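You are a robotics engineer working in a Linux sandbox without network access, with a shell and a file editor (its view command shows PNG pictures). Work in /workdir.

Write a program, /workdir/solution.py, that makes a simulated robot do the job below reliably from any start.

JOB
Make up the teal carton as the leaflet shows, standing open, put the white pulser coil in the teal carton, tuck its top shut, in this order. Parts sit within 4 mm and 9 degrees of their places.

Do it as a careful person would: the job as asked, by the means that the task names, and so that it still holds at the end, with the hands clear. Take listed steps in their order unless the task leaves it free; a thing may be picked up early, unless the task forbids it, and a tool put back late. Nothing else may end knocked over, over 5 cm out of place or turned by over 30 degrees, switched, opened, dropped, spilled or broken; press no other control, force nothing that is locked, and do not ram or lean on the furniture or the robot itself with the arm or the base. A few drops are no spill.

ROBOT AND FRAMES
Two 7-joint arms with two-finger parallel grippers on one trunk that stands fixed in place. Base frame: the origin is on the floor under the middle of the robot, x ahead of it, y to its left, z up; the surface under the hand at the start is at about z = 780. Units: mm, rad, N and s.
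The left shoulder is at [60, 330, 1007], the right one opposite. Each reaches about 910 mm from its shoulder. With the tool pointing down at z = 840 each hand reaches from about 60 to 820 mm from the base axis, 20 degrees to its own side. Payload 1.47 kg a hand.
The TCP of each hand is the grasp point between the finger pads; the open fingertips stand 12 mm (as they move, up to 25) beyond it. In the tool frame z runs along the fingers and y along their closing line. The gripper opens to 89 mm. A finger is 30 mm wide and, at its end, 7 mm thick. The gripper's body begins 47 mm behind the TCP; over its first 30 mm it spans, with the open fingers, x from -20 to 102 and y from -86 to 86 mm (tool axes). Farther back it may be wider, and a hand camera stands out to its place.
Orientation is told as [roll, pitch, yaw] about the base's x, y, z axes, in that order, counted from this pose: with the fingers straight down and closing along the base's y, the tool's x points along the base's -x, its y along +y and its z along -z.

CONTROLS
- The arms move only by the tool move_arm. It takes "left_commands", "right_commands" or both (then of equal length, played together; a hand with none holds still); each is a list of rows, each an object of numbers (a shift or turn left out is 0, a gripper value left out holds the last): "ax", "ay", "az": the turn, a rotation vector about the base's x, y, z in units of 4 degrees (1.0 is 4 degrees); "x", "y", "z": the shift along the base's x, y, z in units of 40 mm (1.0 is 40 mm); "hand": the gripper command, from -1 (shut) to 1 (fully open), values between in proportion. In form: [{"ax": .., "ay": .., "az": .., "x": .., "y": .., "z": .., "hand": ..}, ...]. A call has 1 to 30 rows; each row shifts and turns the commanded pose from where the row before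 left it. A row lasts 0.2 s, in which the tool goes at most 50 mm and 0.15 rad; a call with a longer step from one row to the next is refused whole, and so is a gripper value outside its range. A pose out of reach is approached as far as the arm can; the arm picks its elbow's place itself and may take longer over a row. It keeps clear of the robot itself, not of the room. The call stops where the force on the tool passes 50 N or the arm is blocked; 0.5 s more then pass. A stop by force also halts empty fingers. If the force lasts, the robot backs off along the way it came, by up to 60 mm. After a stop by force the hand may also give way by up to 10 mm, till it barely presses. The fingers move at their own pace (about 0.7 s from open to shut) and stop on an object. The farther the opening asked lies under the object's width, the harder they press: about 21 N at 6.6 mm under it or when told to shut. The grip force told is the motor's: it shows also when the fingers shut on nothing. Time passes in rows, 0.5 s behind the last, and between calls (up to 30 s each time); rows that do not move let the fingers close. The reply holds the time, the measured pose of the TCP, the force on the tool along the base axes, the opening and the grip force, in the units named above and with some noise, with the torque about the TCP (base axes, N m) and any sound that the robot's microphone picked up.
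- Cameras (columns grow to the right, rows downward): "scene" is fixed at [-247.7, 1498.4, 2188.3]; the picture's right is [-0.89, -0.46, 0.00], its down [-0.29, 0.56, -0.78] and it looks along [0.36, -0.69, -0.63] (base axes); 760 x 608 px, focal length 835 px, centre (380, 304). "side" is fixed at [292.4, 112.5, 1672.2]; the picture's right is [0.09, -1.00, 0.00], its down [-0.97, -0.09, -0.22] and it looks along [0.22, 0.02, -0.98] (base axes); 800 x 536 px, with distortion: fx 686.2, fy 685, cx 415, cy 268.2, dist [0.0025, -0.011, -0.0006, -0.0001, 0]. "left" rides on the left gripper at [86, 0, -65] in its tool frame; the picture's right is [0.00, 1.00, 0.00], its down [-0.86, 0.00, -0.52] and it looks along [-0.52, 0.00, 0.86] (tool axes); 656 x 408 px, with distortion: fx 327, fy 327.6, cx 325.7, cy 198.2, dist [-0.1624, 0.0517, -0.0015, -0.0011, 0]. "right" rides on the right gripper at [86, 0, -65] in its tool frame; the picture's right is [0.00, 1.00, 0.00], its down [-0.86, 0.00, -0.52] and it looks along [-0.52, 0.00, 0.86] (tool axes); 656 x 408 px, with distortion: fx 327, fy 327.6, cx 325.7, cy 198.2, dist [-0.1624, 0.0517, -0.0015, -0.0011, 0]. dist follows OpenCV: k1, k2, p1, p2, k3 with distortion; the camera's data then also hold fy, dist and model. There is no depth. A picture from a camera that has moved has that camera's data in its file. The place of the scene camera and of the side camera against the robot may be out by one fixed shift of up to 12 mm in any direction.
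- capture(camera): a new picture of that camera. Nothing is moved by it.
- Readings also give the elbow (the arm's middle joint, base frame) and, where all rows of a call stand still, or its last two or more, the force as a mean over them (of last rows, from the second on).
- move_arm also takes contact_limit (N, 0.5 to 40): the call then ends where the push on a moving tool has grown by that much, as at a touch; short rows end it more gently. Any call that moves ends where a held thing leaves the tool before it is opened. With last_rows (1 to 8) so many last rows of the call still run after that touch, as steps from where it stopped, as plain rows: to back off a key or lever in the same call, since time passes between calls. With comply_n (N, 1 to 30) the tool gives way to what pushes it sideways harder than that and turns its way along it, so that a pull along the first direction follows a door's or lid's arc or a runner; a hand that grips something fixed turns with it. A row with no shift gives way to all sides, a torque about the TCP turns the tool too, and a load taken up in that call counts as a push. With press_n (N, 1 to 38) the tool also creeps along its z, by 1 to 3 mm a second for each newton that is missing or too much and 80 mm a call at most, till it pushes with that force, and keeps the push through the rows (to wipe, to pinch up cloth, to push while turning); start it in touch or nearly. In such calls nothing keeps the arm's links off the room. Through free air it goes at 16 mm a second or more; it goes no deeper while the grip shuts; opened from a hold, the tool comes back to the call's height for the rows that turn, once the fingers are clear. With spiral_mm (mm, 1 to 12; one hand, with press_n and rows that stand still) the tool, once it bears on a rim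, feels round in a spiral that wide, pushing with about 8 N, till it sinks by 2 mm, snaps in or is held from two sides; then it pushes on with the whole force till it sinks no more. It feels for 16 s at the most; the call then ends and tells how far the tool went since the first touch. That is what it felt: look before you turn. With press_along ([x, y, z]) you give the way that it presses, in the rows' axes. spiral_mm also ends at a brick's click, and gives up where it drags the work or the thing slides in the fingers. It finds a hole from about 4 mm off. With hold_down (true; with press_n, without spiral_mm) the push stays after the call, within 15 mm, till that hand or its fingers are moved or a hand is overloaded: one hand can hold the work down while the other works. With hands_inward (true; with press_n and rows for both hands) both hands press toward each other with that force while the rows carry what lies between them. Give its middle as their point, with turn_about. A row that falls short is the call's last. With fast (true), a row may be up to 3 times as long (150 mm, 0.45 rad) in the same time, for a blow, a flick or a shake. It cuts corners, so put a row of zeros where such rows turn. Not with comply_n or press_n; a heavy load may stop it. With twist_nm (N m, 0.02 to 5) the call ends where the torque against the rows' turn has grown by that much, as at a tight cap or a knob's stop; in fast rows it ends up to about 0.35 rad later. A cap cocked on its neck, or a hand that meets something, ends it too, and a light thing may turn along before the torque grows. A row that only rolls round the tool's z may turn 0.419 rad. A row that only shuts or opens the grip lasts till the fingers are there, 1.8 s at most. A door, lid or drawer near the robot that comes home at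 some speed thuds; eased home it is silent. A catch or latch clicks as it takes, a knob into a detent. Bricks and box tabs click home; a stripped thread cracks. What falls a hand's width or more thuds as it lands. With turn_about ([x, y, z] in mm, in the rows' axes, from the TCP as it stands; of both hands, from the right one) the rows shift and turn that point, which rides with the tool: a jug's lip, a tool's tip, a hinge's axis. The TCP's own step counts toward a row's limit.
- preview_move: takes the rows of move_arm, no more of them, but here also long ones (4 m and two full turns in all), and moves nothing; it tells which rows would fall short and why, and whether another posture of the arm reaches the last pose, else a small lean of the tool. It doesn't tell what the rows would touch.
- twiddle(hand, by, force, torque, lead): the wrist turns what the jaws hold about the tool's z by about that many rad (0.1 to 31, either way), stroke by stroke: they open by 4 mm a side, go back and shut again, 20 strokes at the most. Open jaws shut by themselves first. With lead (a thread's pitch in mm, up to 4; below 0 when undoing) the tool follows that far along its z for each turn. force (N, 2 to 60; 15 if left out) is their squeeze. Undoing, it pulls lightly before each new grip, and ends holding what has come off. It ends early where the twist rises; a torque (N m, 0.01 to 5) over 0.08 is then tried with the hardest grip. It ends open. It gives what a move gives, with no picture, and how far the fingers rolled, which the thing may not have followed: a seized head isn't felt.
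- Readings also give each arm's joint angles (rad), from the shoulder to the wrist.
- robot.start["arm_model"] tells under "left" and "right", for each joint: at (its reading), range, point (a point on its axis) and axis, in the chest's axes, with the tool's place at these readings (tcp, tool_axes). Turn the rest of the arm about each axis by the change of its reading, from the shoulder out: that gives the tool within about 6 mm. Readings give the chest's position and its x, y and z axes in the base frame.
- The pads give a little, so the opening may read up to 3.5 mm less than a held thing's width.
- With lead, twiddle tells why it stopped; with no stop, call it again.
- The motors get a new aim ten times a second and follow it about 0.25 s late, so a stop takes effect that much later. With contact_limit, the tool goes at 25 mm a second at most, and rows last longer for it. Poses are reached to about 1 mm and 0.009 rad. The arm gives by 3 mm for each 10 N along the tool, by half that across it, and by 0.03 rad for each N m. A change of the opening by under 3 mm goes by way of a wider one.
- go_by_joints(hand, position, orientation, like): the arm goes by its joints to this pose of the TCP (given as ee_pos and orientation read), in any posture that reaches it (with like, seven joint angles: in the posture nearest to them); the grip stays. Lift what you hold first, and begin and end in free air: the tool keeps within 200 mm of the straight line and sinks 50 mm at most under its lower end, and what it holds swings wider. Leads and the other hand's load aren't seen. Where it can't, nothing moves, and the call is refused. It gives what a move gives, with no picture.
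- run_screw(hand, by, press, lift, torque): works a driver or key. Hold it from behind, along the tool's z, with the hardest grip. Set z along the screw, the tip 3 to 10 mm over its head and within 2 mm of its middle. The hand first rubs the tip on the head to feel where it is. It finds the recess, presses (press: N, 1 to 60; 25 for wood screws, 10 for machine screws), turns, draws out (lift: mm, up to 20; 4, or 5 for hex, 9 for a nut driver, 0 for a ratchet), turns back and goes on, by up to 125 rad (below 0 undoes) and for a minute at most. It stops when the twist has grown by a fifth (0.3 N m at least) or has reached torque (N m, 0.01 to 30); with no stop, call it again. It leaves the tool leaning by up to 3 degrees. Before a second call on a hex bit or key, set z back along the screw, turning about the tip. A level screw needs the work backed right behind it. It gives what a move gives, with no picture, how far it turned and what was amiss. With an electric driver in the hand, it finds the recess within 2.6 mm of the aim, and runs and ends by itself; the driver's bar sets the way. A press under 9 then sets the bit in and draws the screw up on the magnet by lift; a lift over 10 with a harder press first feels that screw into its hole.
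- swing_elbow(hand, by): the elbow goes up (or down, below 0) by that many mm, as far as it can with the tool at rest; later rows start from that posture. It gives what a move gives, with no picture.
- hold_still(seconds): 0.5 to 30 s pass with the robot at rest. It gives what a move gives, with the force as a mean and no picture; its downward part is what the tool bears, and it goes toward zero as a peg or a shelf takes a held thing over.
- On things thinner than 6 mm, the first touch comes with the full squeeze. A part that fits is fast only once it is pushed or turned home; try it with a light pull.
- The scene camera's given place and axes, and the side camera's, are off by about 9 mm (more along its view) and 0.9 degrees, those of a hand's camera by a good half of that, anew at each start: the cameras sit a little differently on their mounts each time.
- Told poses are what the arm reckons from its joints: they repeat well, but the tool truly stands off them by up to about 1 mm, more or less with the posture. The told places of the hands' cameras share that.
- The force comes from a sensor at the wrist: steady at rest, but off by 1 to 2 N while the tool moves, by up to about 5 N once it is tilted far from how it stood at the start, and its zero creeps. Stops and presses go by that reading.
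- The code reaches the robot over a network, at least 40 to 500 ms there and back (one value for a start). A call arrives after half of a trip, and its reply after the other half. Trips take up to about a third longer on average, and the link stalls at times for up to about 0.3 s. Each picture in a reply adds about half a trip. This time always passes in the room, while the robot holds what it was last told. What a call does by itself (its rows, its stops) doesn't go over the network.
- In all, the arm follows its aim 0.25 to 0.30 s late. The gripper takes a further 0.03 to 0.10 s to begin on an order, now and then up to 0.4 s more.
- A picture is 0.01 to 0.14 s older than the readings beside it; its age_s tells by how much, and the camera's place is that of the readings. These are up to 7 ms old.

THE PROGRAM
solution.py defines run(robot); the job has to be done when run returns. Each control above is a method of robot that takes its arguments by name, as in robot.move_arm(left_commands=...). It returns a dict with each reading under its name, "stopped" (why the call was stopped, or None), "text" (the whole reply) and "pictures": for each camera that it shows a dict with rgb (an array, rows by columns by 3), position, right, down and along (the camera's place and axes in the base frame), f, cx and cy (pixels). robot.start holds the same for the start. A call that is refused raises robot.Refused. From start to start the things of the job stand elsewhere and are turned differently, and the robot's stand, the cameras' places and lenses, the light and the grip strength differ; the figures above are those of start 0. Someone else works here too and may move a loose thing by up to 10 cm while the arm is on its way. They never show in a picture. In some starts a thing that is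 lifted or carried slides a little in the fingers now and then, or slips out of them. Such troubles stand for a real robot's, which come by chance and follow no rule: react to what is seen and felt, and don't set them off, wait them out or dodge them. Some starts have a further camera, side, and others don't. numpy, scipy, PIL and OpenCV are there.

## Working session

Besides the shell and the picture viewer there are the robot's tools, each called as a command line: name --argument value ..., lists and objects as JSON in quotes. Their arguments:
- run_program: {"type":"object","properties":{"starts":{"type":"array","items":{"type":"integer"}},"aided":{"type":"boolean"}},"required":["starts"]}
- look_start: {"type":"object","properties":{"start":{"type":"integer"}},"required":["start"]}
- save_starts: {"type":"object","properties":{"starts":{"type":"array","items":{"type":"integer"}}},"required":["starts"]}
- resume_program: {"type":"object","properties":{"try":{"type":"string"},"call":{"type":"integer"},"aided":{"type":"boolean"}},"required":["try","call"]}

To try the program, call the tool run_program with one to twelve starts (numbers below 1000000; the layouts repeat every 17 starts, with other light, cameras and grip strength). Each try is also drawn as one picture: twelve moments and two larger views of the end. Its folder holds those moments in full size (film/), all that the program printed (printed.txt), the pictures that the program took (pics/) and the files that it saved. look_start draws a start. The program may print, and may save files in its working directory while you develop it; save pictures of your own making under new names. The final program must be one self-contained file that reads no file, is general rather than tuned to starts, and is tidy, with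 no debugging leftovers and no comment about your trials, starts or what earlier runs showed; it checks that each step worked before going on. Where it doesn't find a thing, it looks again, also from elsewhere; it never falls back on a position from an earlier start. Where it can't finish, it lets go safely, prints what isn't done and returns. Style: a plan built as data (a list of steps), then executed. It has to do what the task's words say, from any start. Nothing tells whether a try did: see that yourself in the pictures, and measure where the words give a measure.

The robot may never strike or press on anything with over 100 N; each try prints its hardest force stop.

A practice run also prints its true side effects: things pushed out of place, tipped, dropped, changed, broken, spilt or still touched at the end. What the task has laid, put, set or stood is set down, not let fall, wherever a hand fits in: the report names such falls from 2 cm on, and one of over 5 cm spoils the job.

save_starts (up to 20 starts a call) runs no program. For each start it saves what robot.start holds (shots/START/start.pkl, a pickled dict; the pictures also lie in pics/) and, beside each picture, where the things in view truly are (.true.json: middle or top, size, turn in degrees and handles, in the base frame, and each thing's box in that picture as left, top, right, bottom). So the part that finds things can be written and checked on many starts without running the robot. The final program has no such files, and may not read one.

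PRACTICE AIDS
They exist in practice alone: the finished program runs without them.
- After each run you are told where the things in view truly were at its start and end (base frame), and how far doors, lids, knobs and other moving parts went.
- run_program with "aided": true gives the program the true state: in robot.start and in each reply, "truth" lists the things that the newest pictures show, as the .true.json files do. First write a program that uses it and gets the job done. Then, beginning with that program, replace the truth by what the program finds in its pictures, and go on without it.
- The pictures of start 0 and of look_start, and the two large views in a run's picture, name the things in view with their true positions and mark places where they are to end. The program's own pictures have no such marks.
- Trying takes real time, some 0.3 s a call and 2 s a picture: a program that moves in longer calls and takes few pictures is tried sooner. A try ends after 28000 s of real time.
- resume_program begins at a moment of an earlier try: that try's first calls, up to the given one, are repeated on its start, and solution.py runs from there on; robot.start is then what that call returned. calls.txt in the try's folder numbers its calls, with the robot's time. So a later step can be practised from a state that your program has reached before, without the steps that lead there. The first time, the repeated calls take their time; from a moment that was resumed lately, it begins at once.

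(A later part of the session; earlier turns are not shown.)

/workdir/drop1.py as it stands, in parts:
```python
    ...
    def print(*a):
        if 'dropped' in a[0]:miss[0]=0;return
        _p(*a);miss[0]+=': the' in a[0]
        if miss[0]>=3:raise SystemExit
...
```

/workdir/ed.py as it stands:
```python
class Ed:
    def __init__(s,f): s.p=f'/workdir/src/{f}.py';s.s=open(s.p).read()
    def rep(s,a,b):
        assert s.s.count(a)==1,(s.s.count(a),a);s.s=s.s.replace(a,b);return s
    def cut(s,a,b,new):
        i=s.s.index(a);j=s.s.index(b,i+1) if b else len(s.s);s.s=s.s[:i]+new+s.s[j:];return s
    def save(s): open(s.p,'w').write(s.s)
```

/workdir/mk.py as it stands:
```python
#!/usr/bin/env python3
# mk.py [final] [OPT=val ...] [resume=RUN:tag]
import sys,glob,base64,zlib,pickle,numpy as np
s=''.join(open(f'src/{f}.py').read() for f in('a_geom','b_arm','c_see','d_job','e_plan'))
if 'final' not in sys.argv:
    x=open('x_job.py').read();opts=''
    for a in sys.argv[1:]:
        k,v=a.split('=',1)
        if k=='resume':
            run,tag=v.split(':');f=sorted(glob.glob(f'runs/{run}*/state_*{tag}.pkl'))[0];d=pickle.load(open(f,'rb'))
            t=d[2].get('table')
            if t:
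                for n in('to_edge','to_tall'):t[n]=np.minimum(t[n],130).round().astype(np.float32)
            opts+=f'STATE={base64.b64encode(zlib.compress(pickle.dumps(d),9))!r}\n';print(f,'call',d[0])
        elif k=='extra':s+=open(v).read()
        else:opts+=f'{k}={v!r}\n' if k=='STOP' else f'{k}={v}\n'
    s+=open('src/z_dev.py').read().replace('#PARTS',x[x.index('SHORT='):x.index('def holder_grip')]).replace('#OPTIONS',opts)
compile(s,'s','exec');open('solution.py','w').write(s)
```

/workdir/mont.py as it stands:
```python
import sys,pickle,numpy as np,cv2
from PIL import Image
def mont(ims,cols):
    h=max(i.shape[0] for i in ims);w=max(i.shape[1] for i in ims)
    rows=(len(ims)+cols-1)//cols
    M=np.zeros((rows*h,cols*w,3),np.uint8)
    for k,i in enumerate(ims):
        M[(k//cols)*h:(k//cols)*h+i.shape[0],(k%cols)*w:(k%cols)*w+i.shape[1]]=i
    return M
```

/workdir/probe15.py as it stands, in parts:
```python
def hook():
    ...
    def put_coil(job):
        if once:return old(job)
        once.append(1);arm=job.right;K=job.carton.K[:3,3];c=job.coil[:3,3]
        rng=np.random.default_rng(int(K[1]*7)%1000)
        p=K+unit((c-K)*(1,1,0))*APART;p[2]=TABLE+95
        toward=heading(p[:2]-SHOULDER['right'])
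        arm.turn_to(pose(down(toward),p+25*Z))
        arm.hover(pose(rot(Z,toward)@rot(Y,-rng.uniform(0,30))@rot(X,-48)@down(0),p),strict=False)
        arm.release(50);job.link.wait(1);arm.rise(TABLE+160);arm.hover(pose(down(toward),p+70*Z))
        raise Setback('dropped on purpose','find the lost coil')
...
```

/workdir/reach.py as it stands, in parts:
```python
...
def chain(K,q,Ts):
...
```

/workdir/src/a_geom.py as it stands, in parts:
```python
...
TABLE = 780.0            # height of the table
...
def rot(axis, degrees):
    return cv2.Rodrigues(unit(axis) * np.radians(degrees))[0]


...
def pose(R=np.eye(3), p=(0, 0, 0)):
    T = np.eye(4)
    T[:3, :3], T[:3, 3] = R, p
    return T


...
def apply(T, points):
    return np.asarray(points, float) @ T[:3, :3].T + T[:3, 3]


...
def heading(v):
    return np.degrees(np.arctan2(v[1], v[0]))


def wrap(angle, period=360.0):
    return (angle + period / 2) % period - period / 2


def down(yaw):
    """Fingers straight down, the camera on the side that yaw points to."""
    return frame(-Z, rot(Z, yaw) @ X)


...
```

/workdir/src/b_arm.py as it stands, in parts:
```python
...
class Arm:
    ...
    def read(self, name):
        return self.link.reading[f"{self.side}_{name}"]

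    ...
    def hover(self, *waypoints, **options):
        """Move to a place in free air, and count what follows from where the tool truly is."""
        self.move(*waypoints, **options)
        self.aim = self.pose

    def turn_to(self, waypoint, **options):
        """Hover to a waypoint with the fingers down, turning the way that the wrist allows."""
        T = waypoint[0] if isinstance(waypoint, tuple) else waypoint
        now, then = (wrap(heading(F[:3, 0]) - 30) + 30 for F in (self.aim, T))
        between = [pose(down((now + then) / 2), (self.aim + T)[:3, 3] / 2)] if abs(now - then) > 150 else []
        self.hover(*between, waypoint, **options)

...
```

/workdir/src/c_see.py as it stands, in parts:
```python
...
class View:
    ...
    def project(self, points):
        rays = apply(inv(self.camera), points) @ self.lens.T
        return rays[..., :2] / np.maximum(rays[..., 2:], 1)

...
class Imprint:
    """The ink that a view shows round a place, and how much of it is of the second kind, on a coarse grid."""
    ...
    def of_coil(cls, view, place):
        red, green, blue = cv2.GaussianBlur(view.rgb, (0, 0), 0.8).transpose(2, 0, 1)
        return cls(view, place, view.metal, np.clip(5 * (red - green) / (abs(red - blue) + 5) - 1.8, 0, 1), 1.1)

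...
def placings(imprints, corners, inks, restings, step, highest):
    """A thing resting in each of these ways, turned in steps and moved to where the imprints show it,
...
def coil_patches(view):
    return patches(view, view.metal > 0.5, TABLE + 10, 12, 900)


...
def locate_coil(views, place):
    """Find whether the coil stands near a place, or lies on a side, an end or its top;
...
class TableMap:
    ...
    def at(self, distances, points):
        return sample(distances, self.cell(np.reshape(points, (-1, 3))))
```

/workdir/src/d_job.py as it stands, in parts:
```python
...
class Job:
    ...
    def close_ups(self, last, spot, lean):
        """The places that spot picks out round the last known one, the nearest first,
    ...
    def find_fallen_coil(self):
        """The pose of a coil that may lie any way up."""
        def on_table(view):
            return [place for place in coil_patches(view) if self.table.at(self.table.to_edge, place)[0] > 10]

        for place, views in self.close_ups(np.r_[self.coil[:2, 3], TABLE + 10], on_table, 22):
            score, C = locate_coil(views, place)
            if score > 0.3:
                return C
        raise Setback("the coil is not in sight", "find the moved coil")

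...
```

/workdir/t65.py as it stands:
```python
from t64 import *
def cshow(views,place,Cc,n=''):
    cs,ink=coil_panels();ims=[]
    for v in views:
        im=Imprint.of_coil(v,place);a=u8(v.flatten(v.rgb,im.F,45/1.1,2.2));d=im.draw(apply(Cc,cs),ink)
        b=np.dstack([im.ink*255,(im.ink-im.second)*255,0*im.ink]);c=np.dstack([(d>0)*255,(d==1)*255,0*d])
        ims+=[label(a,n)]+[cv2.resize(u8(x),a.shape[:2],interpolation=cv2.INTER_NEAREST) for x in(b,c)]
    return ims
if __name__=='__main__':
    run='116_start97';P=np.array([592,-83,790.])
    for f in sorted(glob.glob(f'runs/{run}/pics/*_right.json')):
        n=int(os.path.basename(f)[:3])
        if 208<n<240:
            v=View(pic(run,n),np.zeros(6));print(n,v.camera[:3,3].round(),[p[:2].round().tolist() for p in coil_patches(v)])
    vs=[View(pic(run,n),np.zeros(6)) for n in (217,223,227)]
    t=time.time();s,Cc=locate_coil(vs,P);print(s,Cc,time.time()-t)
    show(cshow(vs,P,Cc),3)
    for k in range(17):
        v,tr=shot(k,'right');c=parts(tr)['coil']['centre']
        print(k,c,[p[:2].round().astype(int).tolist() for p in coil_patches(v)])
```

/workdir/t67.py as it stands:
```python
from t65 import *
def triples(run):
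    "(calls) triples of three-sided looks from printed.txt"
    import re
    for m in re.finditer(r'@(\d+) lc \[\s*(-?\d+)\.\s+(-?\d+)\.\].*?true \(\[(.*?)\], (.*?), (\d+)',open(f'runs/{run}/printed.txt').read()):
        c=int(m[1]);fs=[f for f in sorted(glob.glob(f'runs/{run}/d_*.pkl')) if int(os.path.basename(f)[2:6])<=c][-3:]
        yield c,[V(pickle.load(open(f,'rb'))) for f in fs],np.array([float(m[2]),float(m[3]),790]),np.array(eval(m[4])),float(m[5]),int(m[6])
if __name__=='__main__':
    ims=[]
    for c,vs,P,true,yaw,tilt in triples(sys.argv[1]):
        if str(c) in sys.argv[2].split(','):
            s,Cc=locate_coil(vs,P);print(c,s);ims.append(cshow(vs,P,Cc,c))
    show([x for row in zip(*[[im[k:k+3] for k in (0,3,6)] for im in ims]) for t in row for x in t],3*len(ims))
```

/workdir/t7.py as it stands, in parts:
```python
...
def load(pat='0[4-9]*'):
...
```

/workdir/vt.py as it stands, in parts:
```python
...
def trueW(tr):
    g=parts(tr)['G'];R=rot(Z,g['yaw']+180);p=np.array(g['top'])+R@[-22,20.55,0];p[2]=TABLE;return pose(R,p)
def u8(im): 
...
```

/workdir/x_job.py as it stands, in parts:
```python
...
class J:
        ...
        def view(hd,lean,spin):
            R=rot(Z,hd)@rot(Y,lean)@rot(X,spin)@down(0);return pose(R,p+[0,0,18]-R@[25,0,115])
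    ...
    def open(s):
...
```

View /workdir/runs/125_start75/film.png

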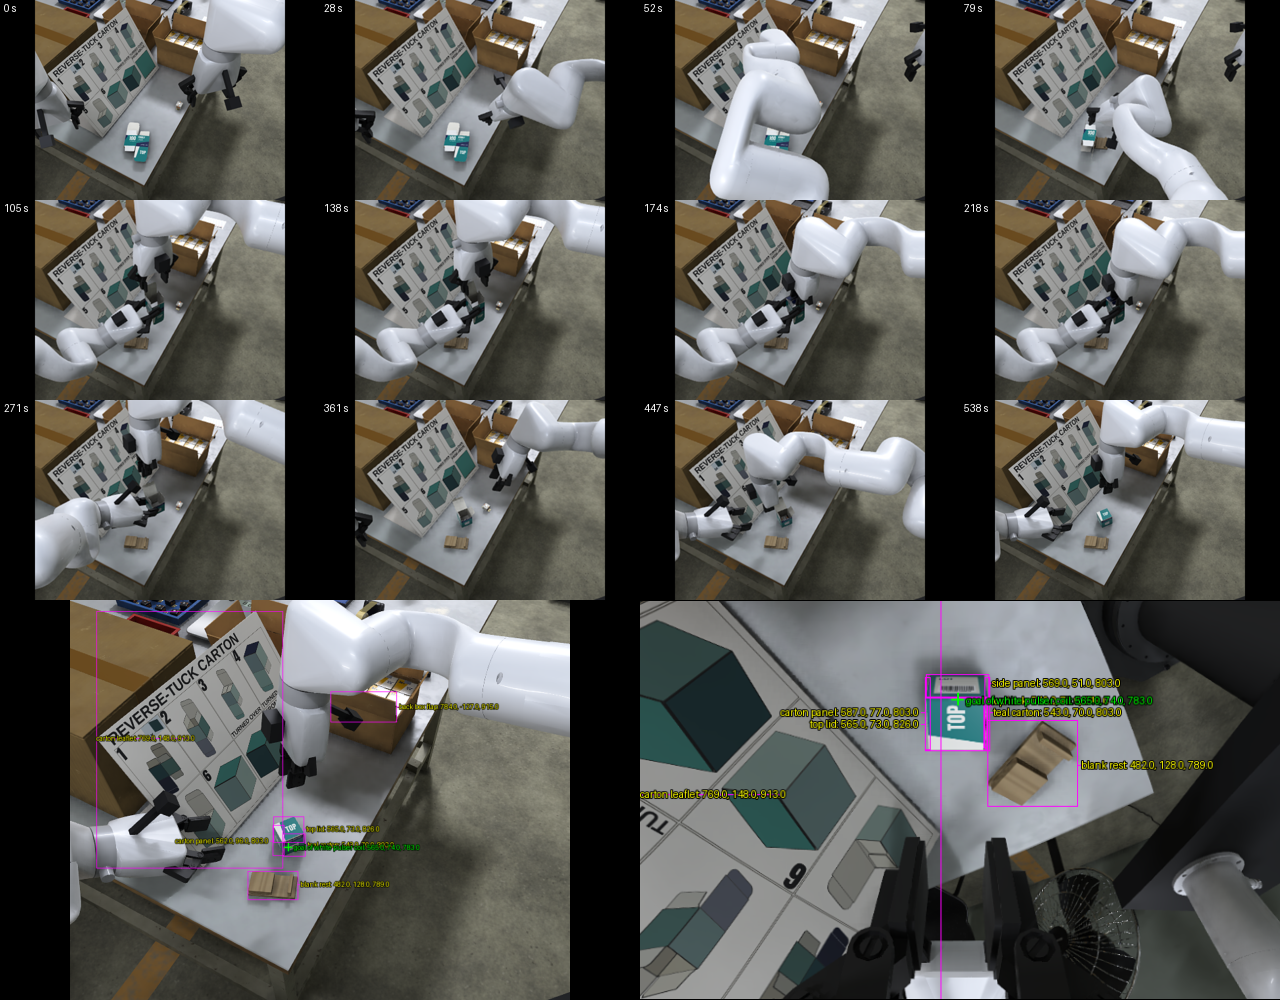

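```bash
cd /workdir; python3 - <<'E'
from ed import Ed
Ed('a_geom').rep("from itertools import chain, islice, product","from itertools import chain, combinations, islice, product").save()
e=Ed('c_see')
e.rep("self.tint.clip(-0.3, 0.1) * 400 + 128), 81) / np.float32(400) - 0.32","self.tint.clip(-0.04, 0.1) * 1000 + 40), 81) / np.float32(1000) - 0.04")
e.rep('''    def on_level(self''','''    def without(self, points):
        """The view with all inside the outline of these points counted as not seen."""
        cv2.fillConvexPoly(self.valid, cv2.convexHull(np.int32(self.project(points))), 0)
        return self

    def on_level(self''')
e.cut('''    imprints = [Imprint.of_coil(view, place) for view in views]''','''

# ---------------------------------------------------------------- the table in''','''    pairs = combinations([Imprint.of_coil(view, place) for view in views], 2)   # one view may be blocked
    return max(chain(*(placings(pair, corners, inks, restings, 8, 0) for pair in pairs)), key=lambda found: found[0])
''')
e.save()
e=Ed('d_job')
e.cut('''        def on_table(view):''','''            if score > 0.3''','''        def on_table(view):
            places = coil_patches(view.without(rest))
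            return [place for place in places if self.table.at(self.table.to_edge, place)[0] > 10]

        rest = apply(self.rest, list(product((-42, 50), (-25, 25), (0, 19))))   # its wood looks like brass
        for place, views in self.close_ups(np.r_[self.coil[:2, 3], TABLE + 10], on_table, 22):
            score, C = locate_coil([view.without(rest) for view in views], place)
''')
e.save()
E
cat > t68.py <<'E'
from t67 import *
def restof(run):
    for f in sorted(glob.glob(f'runs/{run}/state_*.pkl'))[::-1]:
        try:return pickle.load(open(f,'rb'))[2]['rest']
        except Exception:pass
for run in sys.argv[1:]:
    rest=apply(restof(run), list(product((-42, 50), (-25, 25), (0, 19))));seen=[]
    for c,vs,P,true,yaw,tilt in triples(run):
        if any(np.linalg.norm(P-q)<6 and np.linalg.norm(true-t)<3 for q,t in seen):continue
        seen.append((P,true))
        vs=[v.without(rest) for v in vs];s,Cc=locate_coil(vs,P)
        cand=min([np.linalg.norm((p-P)[:2]) for v in vs for p in coil_patches(v)]+[999])
        print(run,c,'off %3.0f cand %3.0f'%(np.linalg.norm((true-P)[:2]),cand),f'{s:.2f} up{np.degrees(np.arccos(Cc[2,2])):.0f}/{tilt} err',(apply(Cc,10*Z)-true)[:2].round(),round(wrap(heading(Cc[:3,0])-yaw,180)))
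E
python3 t68.py 122_start8 123_start8 123_start11 124_start11 124_start4 124_start16 125_start84 125_start75 125_start86
```

```text
122_start8 45 off   6 cand   1 0.88 up180/180 err [-0.  0.] 0
122_start8 57 off   5 cand   0 0.88 up180/180 err [ 0. -0.] 2
123_start8 59 off   5 cand   0 0.89 up180/180 err [-1. -1.] 0
123_start8 79 off   3 cand   0 0.81 up113/113 err [1. 0.] 0
123_start8 99 off  15 cand   0 0.66 up0/0 err [ 0. -0.] 0
123_start8 125 off  12 cand   0 0.70 up90/90 err [ 0. -0.] 1
123_start11 45 off  10 cand   0 0.66 up113/113 err [-0. -2.] 6
124_start11 45 off   6 cand   0 0.63 up90/90 err [-1.  0.] 1
124_start11 65 off  16 cand   0 0.61 up0/0 err [-0.  0.] -3
124_start11 91 off  15 cand   1 0.57 up0/0 err [ 0. -0.] -1
124_start11 117 off  15 cand   0 0.56 up0/0 err [ 1. -1.] -2
124_start4 45 off   7 cand   0 0.62 up90/90 err [1. 1.] 0
124_start4 65 off  15 cand   1 0.65 up0/0 err [1. 0.] 2
124_start4 92 off  14 cand   0 0.62 up0/0 err [0. 2.] -2
124_start4 118 off  15 cand   0 0.56 up0/0 err [ 0. -0.] -1
124_start16 59 off   6 cand   0 0.63 up90/90 err [0. 1.] -2
124_start16 79 off  14 cand   0 0.58 up0/0 err [1. 0.] 2
124_start16 113 off   8 cand  14 0.58 up0/0 err [0. 1.] -2
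124_start16 120 off 215 cand  80 0.00 up0/0 err [-30. 223.] 26
124_start16 127 off 228 cand  78 0.00 up180/0 err [-49. 219.] 10
124_start16 140 off 278 cand   8 0.19 up90/0 err [-43. 259.] 2
124_start16 198 off 259 cand 159 0.00 up0/0 err [-65. 234.] 26
125_start84 187 off  12 cand   0 0.28 up113/35 err [ 5. -2.] -47
125_start84 187 off  31 cand  41 0.17 up90/35 err [-11.  11.] -79
125_start84 213 off  21 cand  15 0.24 up0/12 err [5. 3.] -18
125_start84 213 off  34 cand  27 0.11 up180/12 err [-5. 24.] -30
125_start84 220 off  15 cand   2 0.37 up0/12 err [-2.  0.] 2
125_start84 227 off  60 cand  56 0.00 up0/12 err [57. 41.] 74
125_start84 262 off  65 cand  56 0.00 up0/12 err [57. 64.] 74
125_start75 198 off  15 cand   0 0.57 up0/0 err [ 1. -0.] -3
125_start86 176 off  57 cand   0 0.03 up113/0 err [-36.   7.] -10
125_start86 183 off  14 cand   4 0.63 up0/0 err [0. 1.] 2
125_start86 190 off  92 cand  16 0.08 up180/0 err [-108.  -33.] -30
125_start86 197 off  46 cand  24 0.06 up90/0 err [ 20. -27.] 62
125_start86 204 off 130 cand 113 0.00 up0/0 err [-21. 139.] -58
125_start86 211 off 146 cand  77 0.00 up0/0 err [-55. 145.] -58
125_start86 218 off 179 cand  76 0.00 up0/0 err [-61. 178.] -58
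125_start86 237 off 159 cand  72 0.00 up0/0 err [-58. 156.] -58
125_start86 244 off 149 cand 124 0.00 up0/0 err [  8. 160.] -58
```

```bash
cd /workdir; python3 - <<'E'
from ed import Ed
Ed('d_job').rep("            if score > 0.3:\n","            if score > 0.35:\n").save()
s=open('probe15.py').read()
s=s.replace("p[2]=TABLE+95","p[2]=TABLE+58")
s=s.replace("arm.turn_to(pose(down(toward),p+25*Z))","arm.turn_to(pose(down(toward),p+62*Z));R=max((rot(Z,toward)@rot(X,a)@down(0) for a in(-50,50)),key=lambda R:R[:,2]@(K-p));arm.hover(pose(R,p+62*Z),strict=False)")
s=s.replace("pose(rot(Z,toward)@rot(Y,-rng.uniform(0,30))@rot(X,-48)@down(0),p)","pose(R,p)").replace("p+70*Z","p+110*Z")
open('probe15.py','w').write(s)
E
./mk.py extra=probe15.py APART=80
```

```text
(no output)
```

run_program --starts '[80,83]' --aided true

```text
start 80: the program ran to its end; ended at 545 s after 332 calls; force stops 0; side effects: none; picture: runs/126_start80/film.png
truly, at the start (base frame, mm): white pulser coil middle [489.0, -49.0, 790.0], turned 49.0 degrees; teal carton top [577.0, 66.0, 819.0], turned -156.0 degrees; back box flap middle [565.0, -344.0, 915.0], turned to -18.0 degrees (shut 90.0, open -18.0); top tuck middle [499.0, 132.0, 802.0], turned to 0.0 degrees (shut 90.0, open 0.0); top lid middle [511.0, 107.0, 802.0], turned to 0.0 degrees (shut 90.0, open 0.0); bottom label-side dust flap middle [541.0, 36.0, 799.0], turned to -0.0 degrees (shut 90.0, open 0.0); left box flap middle [456.0, -430.0, 912.0], turned to -18.0 degrees (shut 90.0, open -18.0); carton panel middle [529.0, 66.0, 802.0], turned to 6.0 degrees (shut 0.0, open 90.0); side panel middle [529.0, 66.0, 799.0], turned to 6.0 degrees (shut 0.0, open 90.0); top far-side dust flap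 middle [555.0, 113.0, 800.0], turned to 0.0 degrees (shut 90.0, open 0.0); sealed carton middle [495.0, -383.0, 850.0], turned 0.0 degrees; carton panel middle [569.0, 85.0, 800.0], turned to 6.0 degrees (shut 0.0, open 90.0); bottom tuck middle [599.0, 19.0, 796.0], turned to -0.0 degrees (shut 90.0, open 0.0); bottom lid middle [587.0, 44.0, 796.0], turned to -0.0 degrees (shut 90.0, open 0.0); bottom far-side dust flap middle [583.0, 56.0, 799.0], turned to 0.0 degrees (shut 90.0, open 0.0); blank rest middle [552.0, 77.0, 789.0], turned -66.0 degrees
truly, at the end (base frame, mm): teal carton middle [539.0, -125.0, 803.0], turned -99.0 degrees; white pulser coil middle [522.0, -105.0, 790.0], turned 25.0 degrees; teal carton top [561.0, -129.0, 783.0], turned -99.0 degrees; left box flap middle [456.0, -430.0, 912.0], turned to -18.0 degrees (shut 90.0, open -18.0); back box flap middle [565.0, -344.0, 915.0], turned to -18.0 degrees (shut 90.0, open -18.0); sealed carton middle [495.0, -383.0, 850.0], turned 0.0 degrees; sealed carton middle [495.0, -430.0, 850.0], turned 0.0 degrees; sealed carton middle [495.0, -476.0, 850.0], turned 0.0 degrees; front box flap middle [565.0, -516.0, 915.0], turned to -18.0 degrees (shut 90.0, open -18.0); sealed carton middle [542.0, -476.0, 850.0], turned 0.0 degrees; sealed carton middle [588.0, -430.0, 850.0], turned 0.0 degrees; top label-side dust flap middle [555.0, -161.0, 823.0], turned to -95.0 degrees (shut 90.0, open 0.0); full outer box middle [565.0, -430.0, 830.0], turned 0.0 degrees; right box flap middle [674.0, -430.0, 912.0], turned to -18.0 degrees (shut 90.0, open -18.0); sealed carton middle [588.0, -476.0, 850.0], turned 0.0 degrees; top far-side dust flap middle [565.0, -110.0, 835.0], turned to 19.2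 degrees (shut 90.0, open 0.0)
truly, parts that move: back box flap turns from 90 (shut) to -18 (open) degrees: -18 at the start, -18 to -18 on the way, -18 at the end; top tuck turns from 90 (shut) to 0 (open) degrees: 0 at the start, 0 to 80 on the way, 68.8 at the end; top lid turns from 90 (shut) to 0 (open) degrees: 0 at the start, -91.3 to 0.1 on the way, -59 at the end; bottom label-side dust flap turns from 90 (shut) to 0 (open) degrees: -0 at the start, -0 to 93.3 on the way, 93.3 at the end; left box flap turns from 90 (shut) to -18 (open) degrees: -18 at the start, -18 to -18 on the way, -18 at the end; carton panel turns from 0 (shut) to 90 (open) degrees: 6 at the start, 6 to 6 on the way, 6 at the end; side panel turns from 0 (shut) to 90 (open) degrees: 6 at the start, 6 to 131.7 on the way, 91.5 at the end; top far-side dust flap turns from 90 (shut) to 0 (open) degrees: 0 at the start, 0 to 19.2 on the way, 19.2 at the end
  0.4 -0.1  1.7  0.3] locate 0.00 kU S92 tilt90 [-355,-1,232,123,-123,-10] short [ 700.  -89. 1000.] 2 [ -1.   1. -29.] [ 0.3  1.1  0.2  0.4 -0.1  1.7  0.3]
find the carton: the carton is not in sight
219 find_carton: short [841. -83. 968.] -108 [-140.   -4.   -0.] [ 0.3  1.1  0.2  0.4 -0.   1.7  0.5] short [856. -16. 983.] 22 [-155.  -71.  -15.] [ 0.3  1.1  0.2  0.4 -0.   1.7  0.5] short [806.  34. 968.] 142 [-106. -121.   -1.] [ 0.3  1.1  0.2  0.4 -0.   1.7  0.4] locate 0.00 kU S92 tilt90 [-334,-1,236,123,-123,-10] locate 0.32 kU S92 tilt90 [0,-1,0,1,2,0] short [ 700.  -88. 1000.] -5 [ -2.   0. -29.] [ 0.3  1.1  0.2  0.4 -0.   1.7  0.4] locate 0.11 kU S92 tilt90 [-7,-5,27,5,-168,-11]
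find the carton: the carton is not in sight
247 find_carton: short [844. -82. 968.] -108 [-145.   -4.    0.] [ 0.3  1.1  0.2  0.4 -0.1  1.7  0.4] short [859. -15. 983.] 22 [-161.  -70.  -17.] [ 0.3  1.1  0.2  0.4 -0.1  1.7  0.4] short [809.  35. 968.] 142 [-112. -119.   -1.] [ 0.3  1.1  0.2  0.4 -0.1  1.7  0.4] locate 0.00 kU S92 tilt90 [-328,-1,224,123,-123,-10] locate 0.32 kU S92 tilt90 [-1,-1,0,2,1,0] short [ 697.  -84. 1000.] -2 [ -0.  -1. -29.] [ 0.3  1.1  0.2  0.4 -0.1  1.7  0.4] locate 0.11 kU S92 tilt90 [-8,-4,27,6,-169,-11]
find the carton: the carton is not in sight
275 find_carton: short [838. -86. 968.] -109 [-137.   -3.    0.] [ 0.3  1.1  0.2  0.3 -0.   1.7  0.5] short [853. -19. 983.] 21 [-152.  -70.  -16.] [ 0.3  1.1  0.2  0.3 -0.   1.7  0.5] short [804.  31. 968.] 141 [-103. -120.   -0.] [ 0.3  1.1  0.2  0.4 -0.   1.7  0.5] locate 0.00 kU S92 tilt90 [-321,-1,213,123,-123,-10] locate 0.31 kU S92 tilt90 [0,-1,0,1,3,0] short [ 701.  -89. 1000.] -6 [ -1.  -0. -29.] [ 0.3  1.1  0.2  0.4 -0.   1.7  0.5] locate 0.11 kU S92 tilt90 [-7,-6,26,7,-170,-10]
find the carton: the carton is not in sight
303 find_carton: short [843. -85. 968.] -109 [-143.   -3.   -0.] [ 0.3  1.1  0.2  0.4 -0.   1.7  0.4] short [858. -18. 983.] 21 [-158.  -70.  -16.] [ 0.3  1.1  0.2  0.4 -0.   1.7  0.4] short [809.  32. 968.] 141 [-109. -119.   -0.] [ 0.3  1.1  0.2  0.4 -0.   1.7  0.4] locate 0.00 kU S92 tilt90 [-322,-1,211,123,-123,-10] locate 0.31 kU S92 tilt90 [0,0,0,1,3,0] short [ 700.  -88. 1000.] -4 [ -2.  -0. -29.] [ 0.3  1.1  0.2  0.3 -0.   1.7  0.4] locate 0.11 kU S92 tilt90 [-7,-3,28,10,-175,7]
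find the carton: the carton is not in sight
Not done: pick up the coil, put the coil in, centre the coil, steady the carton, fold the top dust flaps, tuck the top shut, let go
calls 332 t 545

start 83: the program ran to its end; ended at 549 s after 299 calls; force stops 0; side effects: none; picture: runs/126_start83/film.png
truly, at the start (base frame, mm): white pulser coil middle [536.0, -62.0, 790.0], turned -153.0 degrees; teal carton top [548.0, 51.0, 819.0], turned 171.0 degrees; back box flap middle [565.0, -294.0, 915.0], turned to -18.0 degrees (shut 90.0, open -18.0); top tuck middle [519.0, 150.0, 802.0], turned to 0.0 degrees (shut 90.0, open 0.0); left box flap middle [456.0, -380.0, 912.0], turned to -18.0 degrees (shut 90.0, open -18.0); top lid middle [515.0, 122.0, 802.0], turned to 0.0 degrees (shut 90.0, open 0.0); bottom label-side dust flap middle [502.0, 47.0, 799.0], turned to -0.0 degrees (shut 90.0, open 0.0); bottom tuck middle [540.0, 0.0, 796.0], turned to -0.0 degrees (shut 90.0, open 0.0); sealed carton middle [495.0, -333.0, 850.0], turned 0.0 degrees; carton panel middle [508.0, 78.0, 802.0], turned to 6.0 degrees (shut 0.0, open 90.0); bottom lid middle [544.0, 28.0, 796.0], turned to -0.0 degrees (shut 90.0, open 0.0); top far-side dust flap middle [555.0, 104.0, 800.0], turned to 0.0 degrees (shut 90.0, open 0.0); bottom far-side dust flap middle [547.0, 40.0, 799.0], turned to 0.0 degrees (shut 90.0, open 0.0); sealed carton middle [542.0, -333.0, 850.0], turned 0.0 degrees; carton panel middle [551.0, 72.0, 800.0], turned to 6.0 degrees (shut 0.0, open 90.0); blank rest middle [532.0, 75.0, 789.0], turned -99.0 degrees
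truly, at the end (base frame, mm): teal carton middle [458.0, 161.0, 803.0], turned -67.0 degrees; white pulser coil middle [477.0, 89.0, 792.0], turned -113.0 degrees; teal carton top [478.0, 170.0, 783.0], turned -67.0 degrees; left box flap middle [456.0, -380.0, 912.0], turned to -18.0 degrees (shut 90.0, open -18.0); back box flap middle [565.0, -294.0, 915.0], turned to -18.0 degrees (shut 90.0, open -18.0); sealed carton middle [495.0, -333.0, 850.0], turned 0.0 degrees; sealed carton middle [495.0, -380.0, 850.0], turned 0.0 degrees; sealed carton middle [542.0, -333.0, 850.0], turned 0.0 degrees; sealed carton middle [495.0, -426.0, 850.0], turned 0.0 degrees; front box flap middle [565.0, -466.0, 915.0], turned to -18.0 degrees (shut 90.0, open -18.0); sealed carton middle [542.0, -380.0, 850.0], turned 0.0 degrees; sealed carton middle [495.0, -333.0, 805.0], turned 0.0 degrees; sealed carton middle [542.0, -426.0, 850.0], turned 0.0 degrees; sealed carton middle [588.0, -333.0, 850.0], turned 0.0 degrees; sealed carton middle [588.0, -380.0, 850.0], turned 0.0 degrees; sealed carton middle [588.0, -426.0, 850.0], turned 0.0 degrees
truly, parts that move: back box flap turns from 90 (shut) to -18 (open) degrees: -18 at the start, -18 to -18 on the way, -18 at the end; top tuck turns from 90 (shut) to 0 (open) degrees: 0 at the start, 0 to 82.6 on the way, 67.4 at the end; left box flap turns from 90 (shut) to -18 (open) degrees: -18 at the start, -18 to -18 on the way, -18 at the end; top lid turns from 90 (shut) to 0 (open) degrees: 0 at the start, -91.6 to 0.1 on the way, -59.5 at the end; bottom label-side dust flap turns from 90 (shut) to 0 (open) degrees: -0 at the start, -0 to 94.6 on the way, 94.6 at the end; bottom tuck turns from 90 (shut) to 0 (open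) degrees: -0 at the start, -0 to 104.5 on the way, 104.5 at the end; carton panel turns from 0 (shut) to 90 (open) degrees: 6 at the start, 6 to 6 on the way, 6 at the end; bottom lid turns from 90 (shut) to 0 (open) degrees: -0 at the start, -58.2 to 90 on the way, 90 at the end
1 survey: spot [473. 164.] 23 mount [ 0.1  5.  -2.1]
80 tuckb: lid-28(-28) [63/48/85/88 85(85) 86(86) 104(104) 61.6/104.5] lid90(90) > 90.0/104.5/89.3/94.6
put the coil in: dropped on purpose
168 stand_coil: 
  @177 lc [487.  96.] 0.63 up90 [477.  88. 792.] 64 true ([477.0, 89.0, 792.0], -113.0, 90)
stand the coil up: the coil lies too near the carton
180 restand: M0.29@183
restand the carton: the right hand has missed its grip
187 find_carton: locate 0.29 kU S90 tilt90 [2,3,-3,0,92,0] locate 0.25 kU S90 tilt90 [3,-3,-2,5,35,5]
find the carton: the carton is not in sight
210 find_carton: locate 0.36 kU S90 tilt90 [0,0,0,0,1,0] locate 0.36 kU S90 tilt90 [0,0,0,0,1,0]
find the carton: the carton is not in sight
232 find_carton: locate 0.37 kU S90 tilt90 [0,0,1,-1,0,0] locate 0.25 kU S90 tilt90 [3,0,-1,2,32,3]
find the carton: the carton is not in sight
254 find_carton: locate 0.25 kU S90 tilt90 [-3,3,-3,2,173,2] locate 0.37 kU S90 tilt90 [0,-1,1,-1,0,0]
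find the carton: the carton is not in sight
276 find_carton: locate 0.31 kU S90 tilt90 [0,0,1,-1,90,1] locate 0.24 kU S90 tilt90 [5,2,1,1,70,1]
find the carton: the carton is not in sight
Not done: put the coil in, centre the coil, steady the carton, fold the top dust flaps, tuck the top shut, let go
calls 299 t 549
```

```bash
cd /workdir; head -c 1500 runs/126_start80/printed.txt; echo; python3 - <<'E'
from vt import *
for r,lo,hi in(('126_start83',179,188),('126_start80',150,200)):
    L=pickle.load(open(f'runs/{r}/log.pkl','rb'))
    for c,tag,n,k,o in L:
        if 'right_ee_pos' in o and lo<c<hi and (r[-1]=='3' or tag in('stand','pick_coil','put_coil')):print(c,tag,n,np.array(o['right_ee_pos']).round(),np.degrees(o['right_orientation']).round(),np.array(o['right_contact_force']),o['right_finger_gap'],o['right_grip_force'],o['left_finger_gap'],(o['stopped'] or '')[:40])
E
```

```text
1 survey: spot [ 557. -136.] -8 mount [-0.2 -2.7  2.4]
80 tuckb: lid-29(-28) [64/68/86/88 86(86) 88(86) 95(95) 100(101) 63.2/101.1] lid89(90) > 90.0/101.1/89.3/93.3
put the coil in: dropped on purpose
170 stand_coil: 
  @179 lc [ 535. -100.] 0.53 up0 [ 523. -109.  790.] -160 true ([523.0, -109.0, 790.0], 17.0, 0)
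pick up the coil: the coil lies too near the carton
restand the carton: the right hand has missed its grip
190 find_carton: locate 0.32 kU S92 tilt90 [0,0,0,0,1,-1] short [858. -87. 968.] -109 [-157.   -3.   -0.] [ 0.3  1.1  0.2  0.3 -0.1  1.7  0.4] short [874. -20. 983.] 21 [-173.  -70.  -16.] [ 0.3  1.1  0.2  0.3 -0.1  1.7  0.4] short [825.  30. 968.] 141 [-125. -119.   -2.] [ 0.3  1.1  0.2  0.4 -0.1  1.7  0.3] locate 0.00 kU S92 tilt90 [-355,-1,232,123,-123,-10] short [ 700.  -89. 1000.] 2 [ -1.   1. -29.] [ 0.3  1.1  0.2  0.4 -0.1  1.7  0.3]
find the carton: the carton is not in sight
219 find_carton: short [841. -83. 968.] -108 [-140.   -4.   -0.] [ 0.3  1.1  0.2  0.4 -0.   1.7  0.5] short [856. -16. 983.] 22 [-155.  -71.  -15.] [ 0.3  1.1  0.2  0.4 -0.   1.7  0.5] short [806.  34. 968.] 142 [-106. -121.   -1.] [ 0.3  1.1  0.2  0.4 -0.   1.7  0.4] locate 0.00 kU S92 tilt90 [-334,-1,236,123,-123,-10] locate 0.32 kU S92 tilt90 [0,-1,0,1,2,0] short [ 700.  -88. 1000.] -5 [ -2.   0. -29.] [ 0.3  1.1  0.2  0.4 -0.   1.7  0.4] locate 0.11 kU S92 tilt90 [-7,-5,27,5,-168,-11]
find the carton: the carton is not in sight
247 find_carton: short [844. -82. 968.] -108 [-145.
180 stand_coil move_arm [ 452.  100. 1036.] [  0. -22. -16.] [-0.4  0.4 -0.3] 49.9 0.1 61.4 
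181 restand move_arm [475. 164. 920.] [  -0.   -0. -158.] [-0.3  0.  -0.5] 65.9 0.0 61.4 
182 restand move_arm [473. 164. 839.] [   0.    0. -159.] [-0.4  0.2 -0.1] 65.9 0.2 61.4 
183 restand move_arm [476. 166. 848.] [   0.    1. -159.] [0.1 0.4 9. ] 39.7 4.3 61.4 
184 restand move_arm [475. 166. 848.] [   0.    1. -159.] [-0.2  0.4 -0.2] 65.9 0.1 61.4 
185 restand move_arm [473. 164. 918.] [   0.    0. -159.] [-0.3  0.1 -0.7] 65.9 0.1 61.4 
186 restand move_arm [473. 164. 918.] [   0.    0. -159.] [-0.2  0.4 -0.4] 65.9 0.1 61.4 
187 restand move_arm [473. 164. 918.] [   0.    0. -159.] [-0.1  0.2 -0.6] 65.9 0.0 61.4 
151 pick_coil move_arm [ 555. -150.  950.] [  0. -10.  82.] [-0.3 -0.1  0.4] 15.6 0.0 61.6 
152 pick_coil move_arm [489. -48. 913.] [   0.   -0. -132.] [-0.2 -0.1  0. ] 39.5 0.0 61.6 
153 pick_coil move_arm [488. -48. 854.] [  -0.    0. -132.] [-0.4  0.  -0.3] 39.5 0.0 61.6 
155 pick_coil move_arm [489. -49. 813.] [  -0.    0. -132.] [-0.4  0.1 -0.2] 39.5 0.1 61.6 
157 pick_coil move_arm [489. -49. 813.] [  -0.    0. -132.] [-0.4  0.1 -0.1] 23.9 26.0 61.6 
158 pick_coil move_arm [489. -50. 898.] [  -0.    0. -132.] [-0.4  0.  -0.7] 23.9 26.1 61.6 
159 put_coil move_arm [509. -74. 901.] [   0.    0. -150.] [-0.3  0.4 -0.7] 23.9 26.3 61.6 
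160 put_coil move_arm [509. -75. 900.] [  50.   -0. -150.] [-0.3 -0.3 -0.5] 23.9 25.8 61.6 
161 put_coil move_arm [509. -74. 838.] [  50.    0. -150.] [-0.3 -0.2 -0.8] 23.9 26.0 61.6 
162 put_coil move_arm [509. -74. 838.] [  50.    0. -150.] [-0.2 -0.2 -0.4] 49.9 0.1 61.6 
163 put_coil hold_still [509. -74. 838.] [  50.    0. -150.] [-0.3 -0.2 -0.4] 49.9 0.1 61.6 
164 put_coil move_arm [508. -74. 941.] [  50.    0. -150.] [-0.4  0.1 -0.1] 49.9 0.1 61.6 
165 put_coil move_arm [509. -74. 948.] [   0.   -0. -150.] [-0.5 -0.4 -0.1] 49.9 0.2 61.6 
166 put_coil move_arm [ 509.  -74. 1018.] [   0.   -0. -150.] [-0.4  0.  -0.3] 49.9 0.1 61.6 
167 put_coil move_arm [ 509.  -74. 1018.] [   0.   -0. -150.] [-0.4  0.  -0.1] 49.9 0.0 61.6 
168 put_coil move_arm [ 509.  -74. 1018.] [   0.   -0. -150.] [-0.4 -0.2  0. ] 49.9 0.2 61.6 
180 pick_coil move_arm [470. -52. 991.] [ -0. -22. -30.] [-0.6 -0.4 -0.2] 49.9 0.1 61.6 
181 pick_coil move_arm [ 470.  -53. 1061.] [ -0. -22. -30.] [-0.7 -0.2 -0.4] 49.9 0.0 61.6 
182 pick_coil move_arm [ 470.  -53. 1061.] [ -0. -22. -30.] [-0.4 -0.2 -0.2] 49.9 0.1 61.6 
183 pick_coil move_arm [ 470.  -53. 1061.] [ -0. -22. -30.] [-0.5  0.  -0.4] 49.9 0.0 61.6 
```

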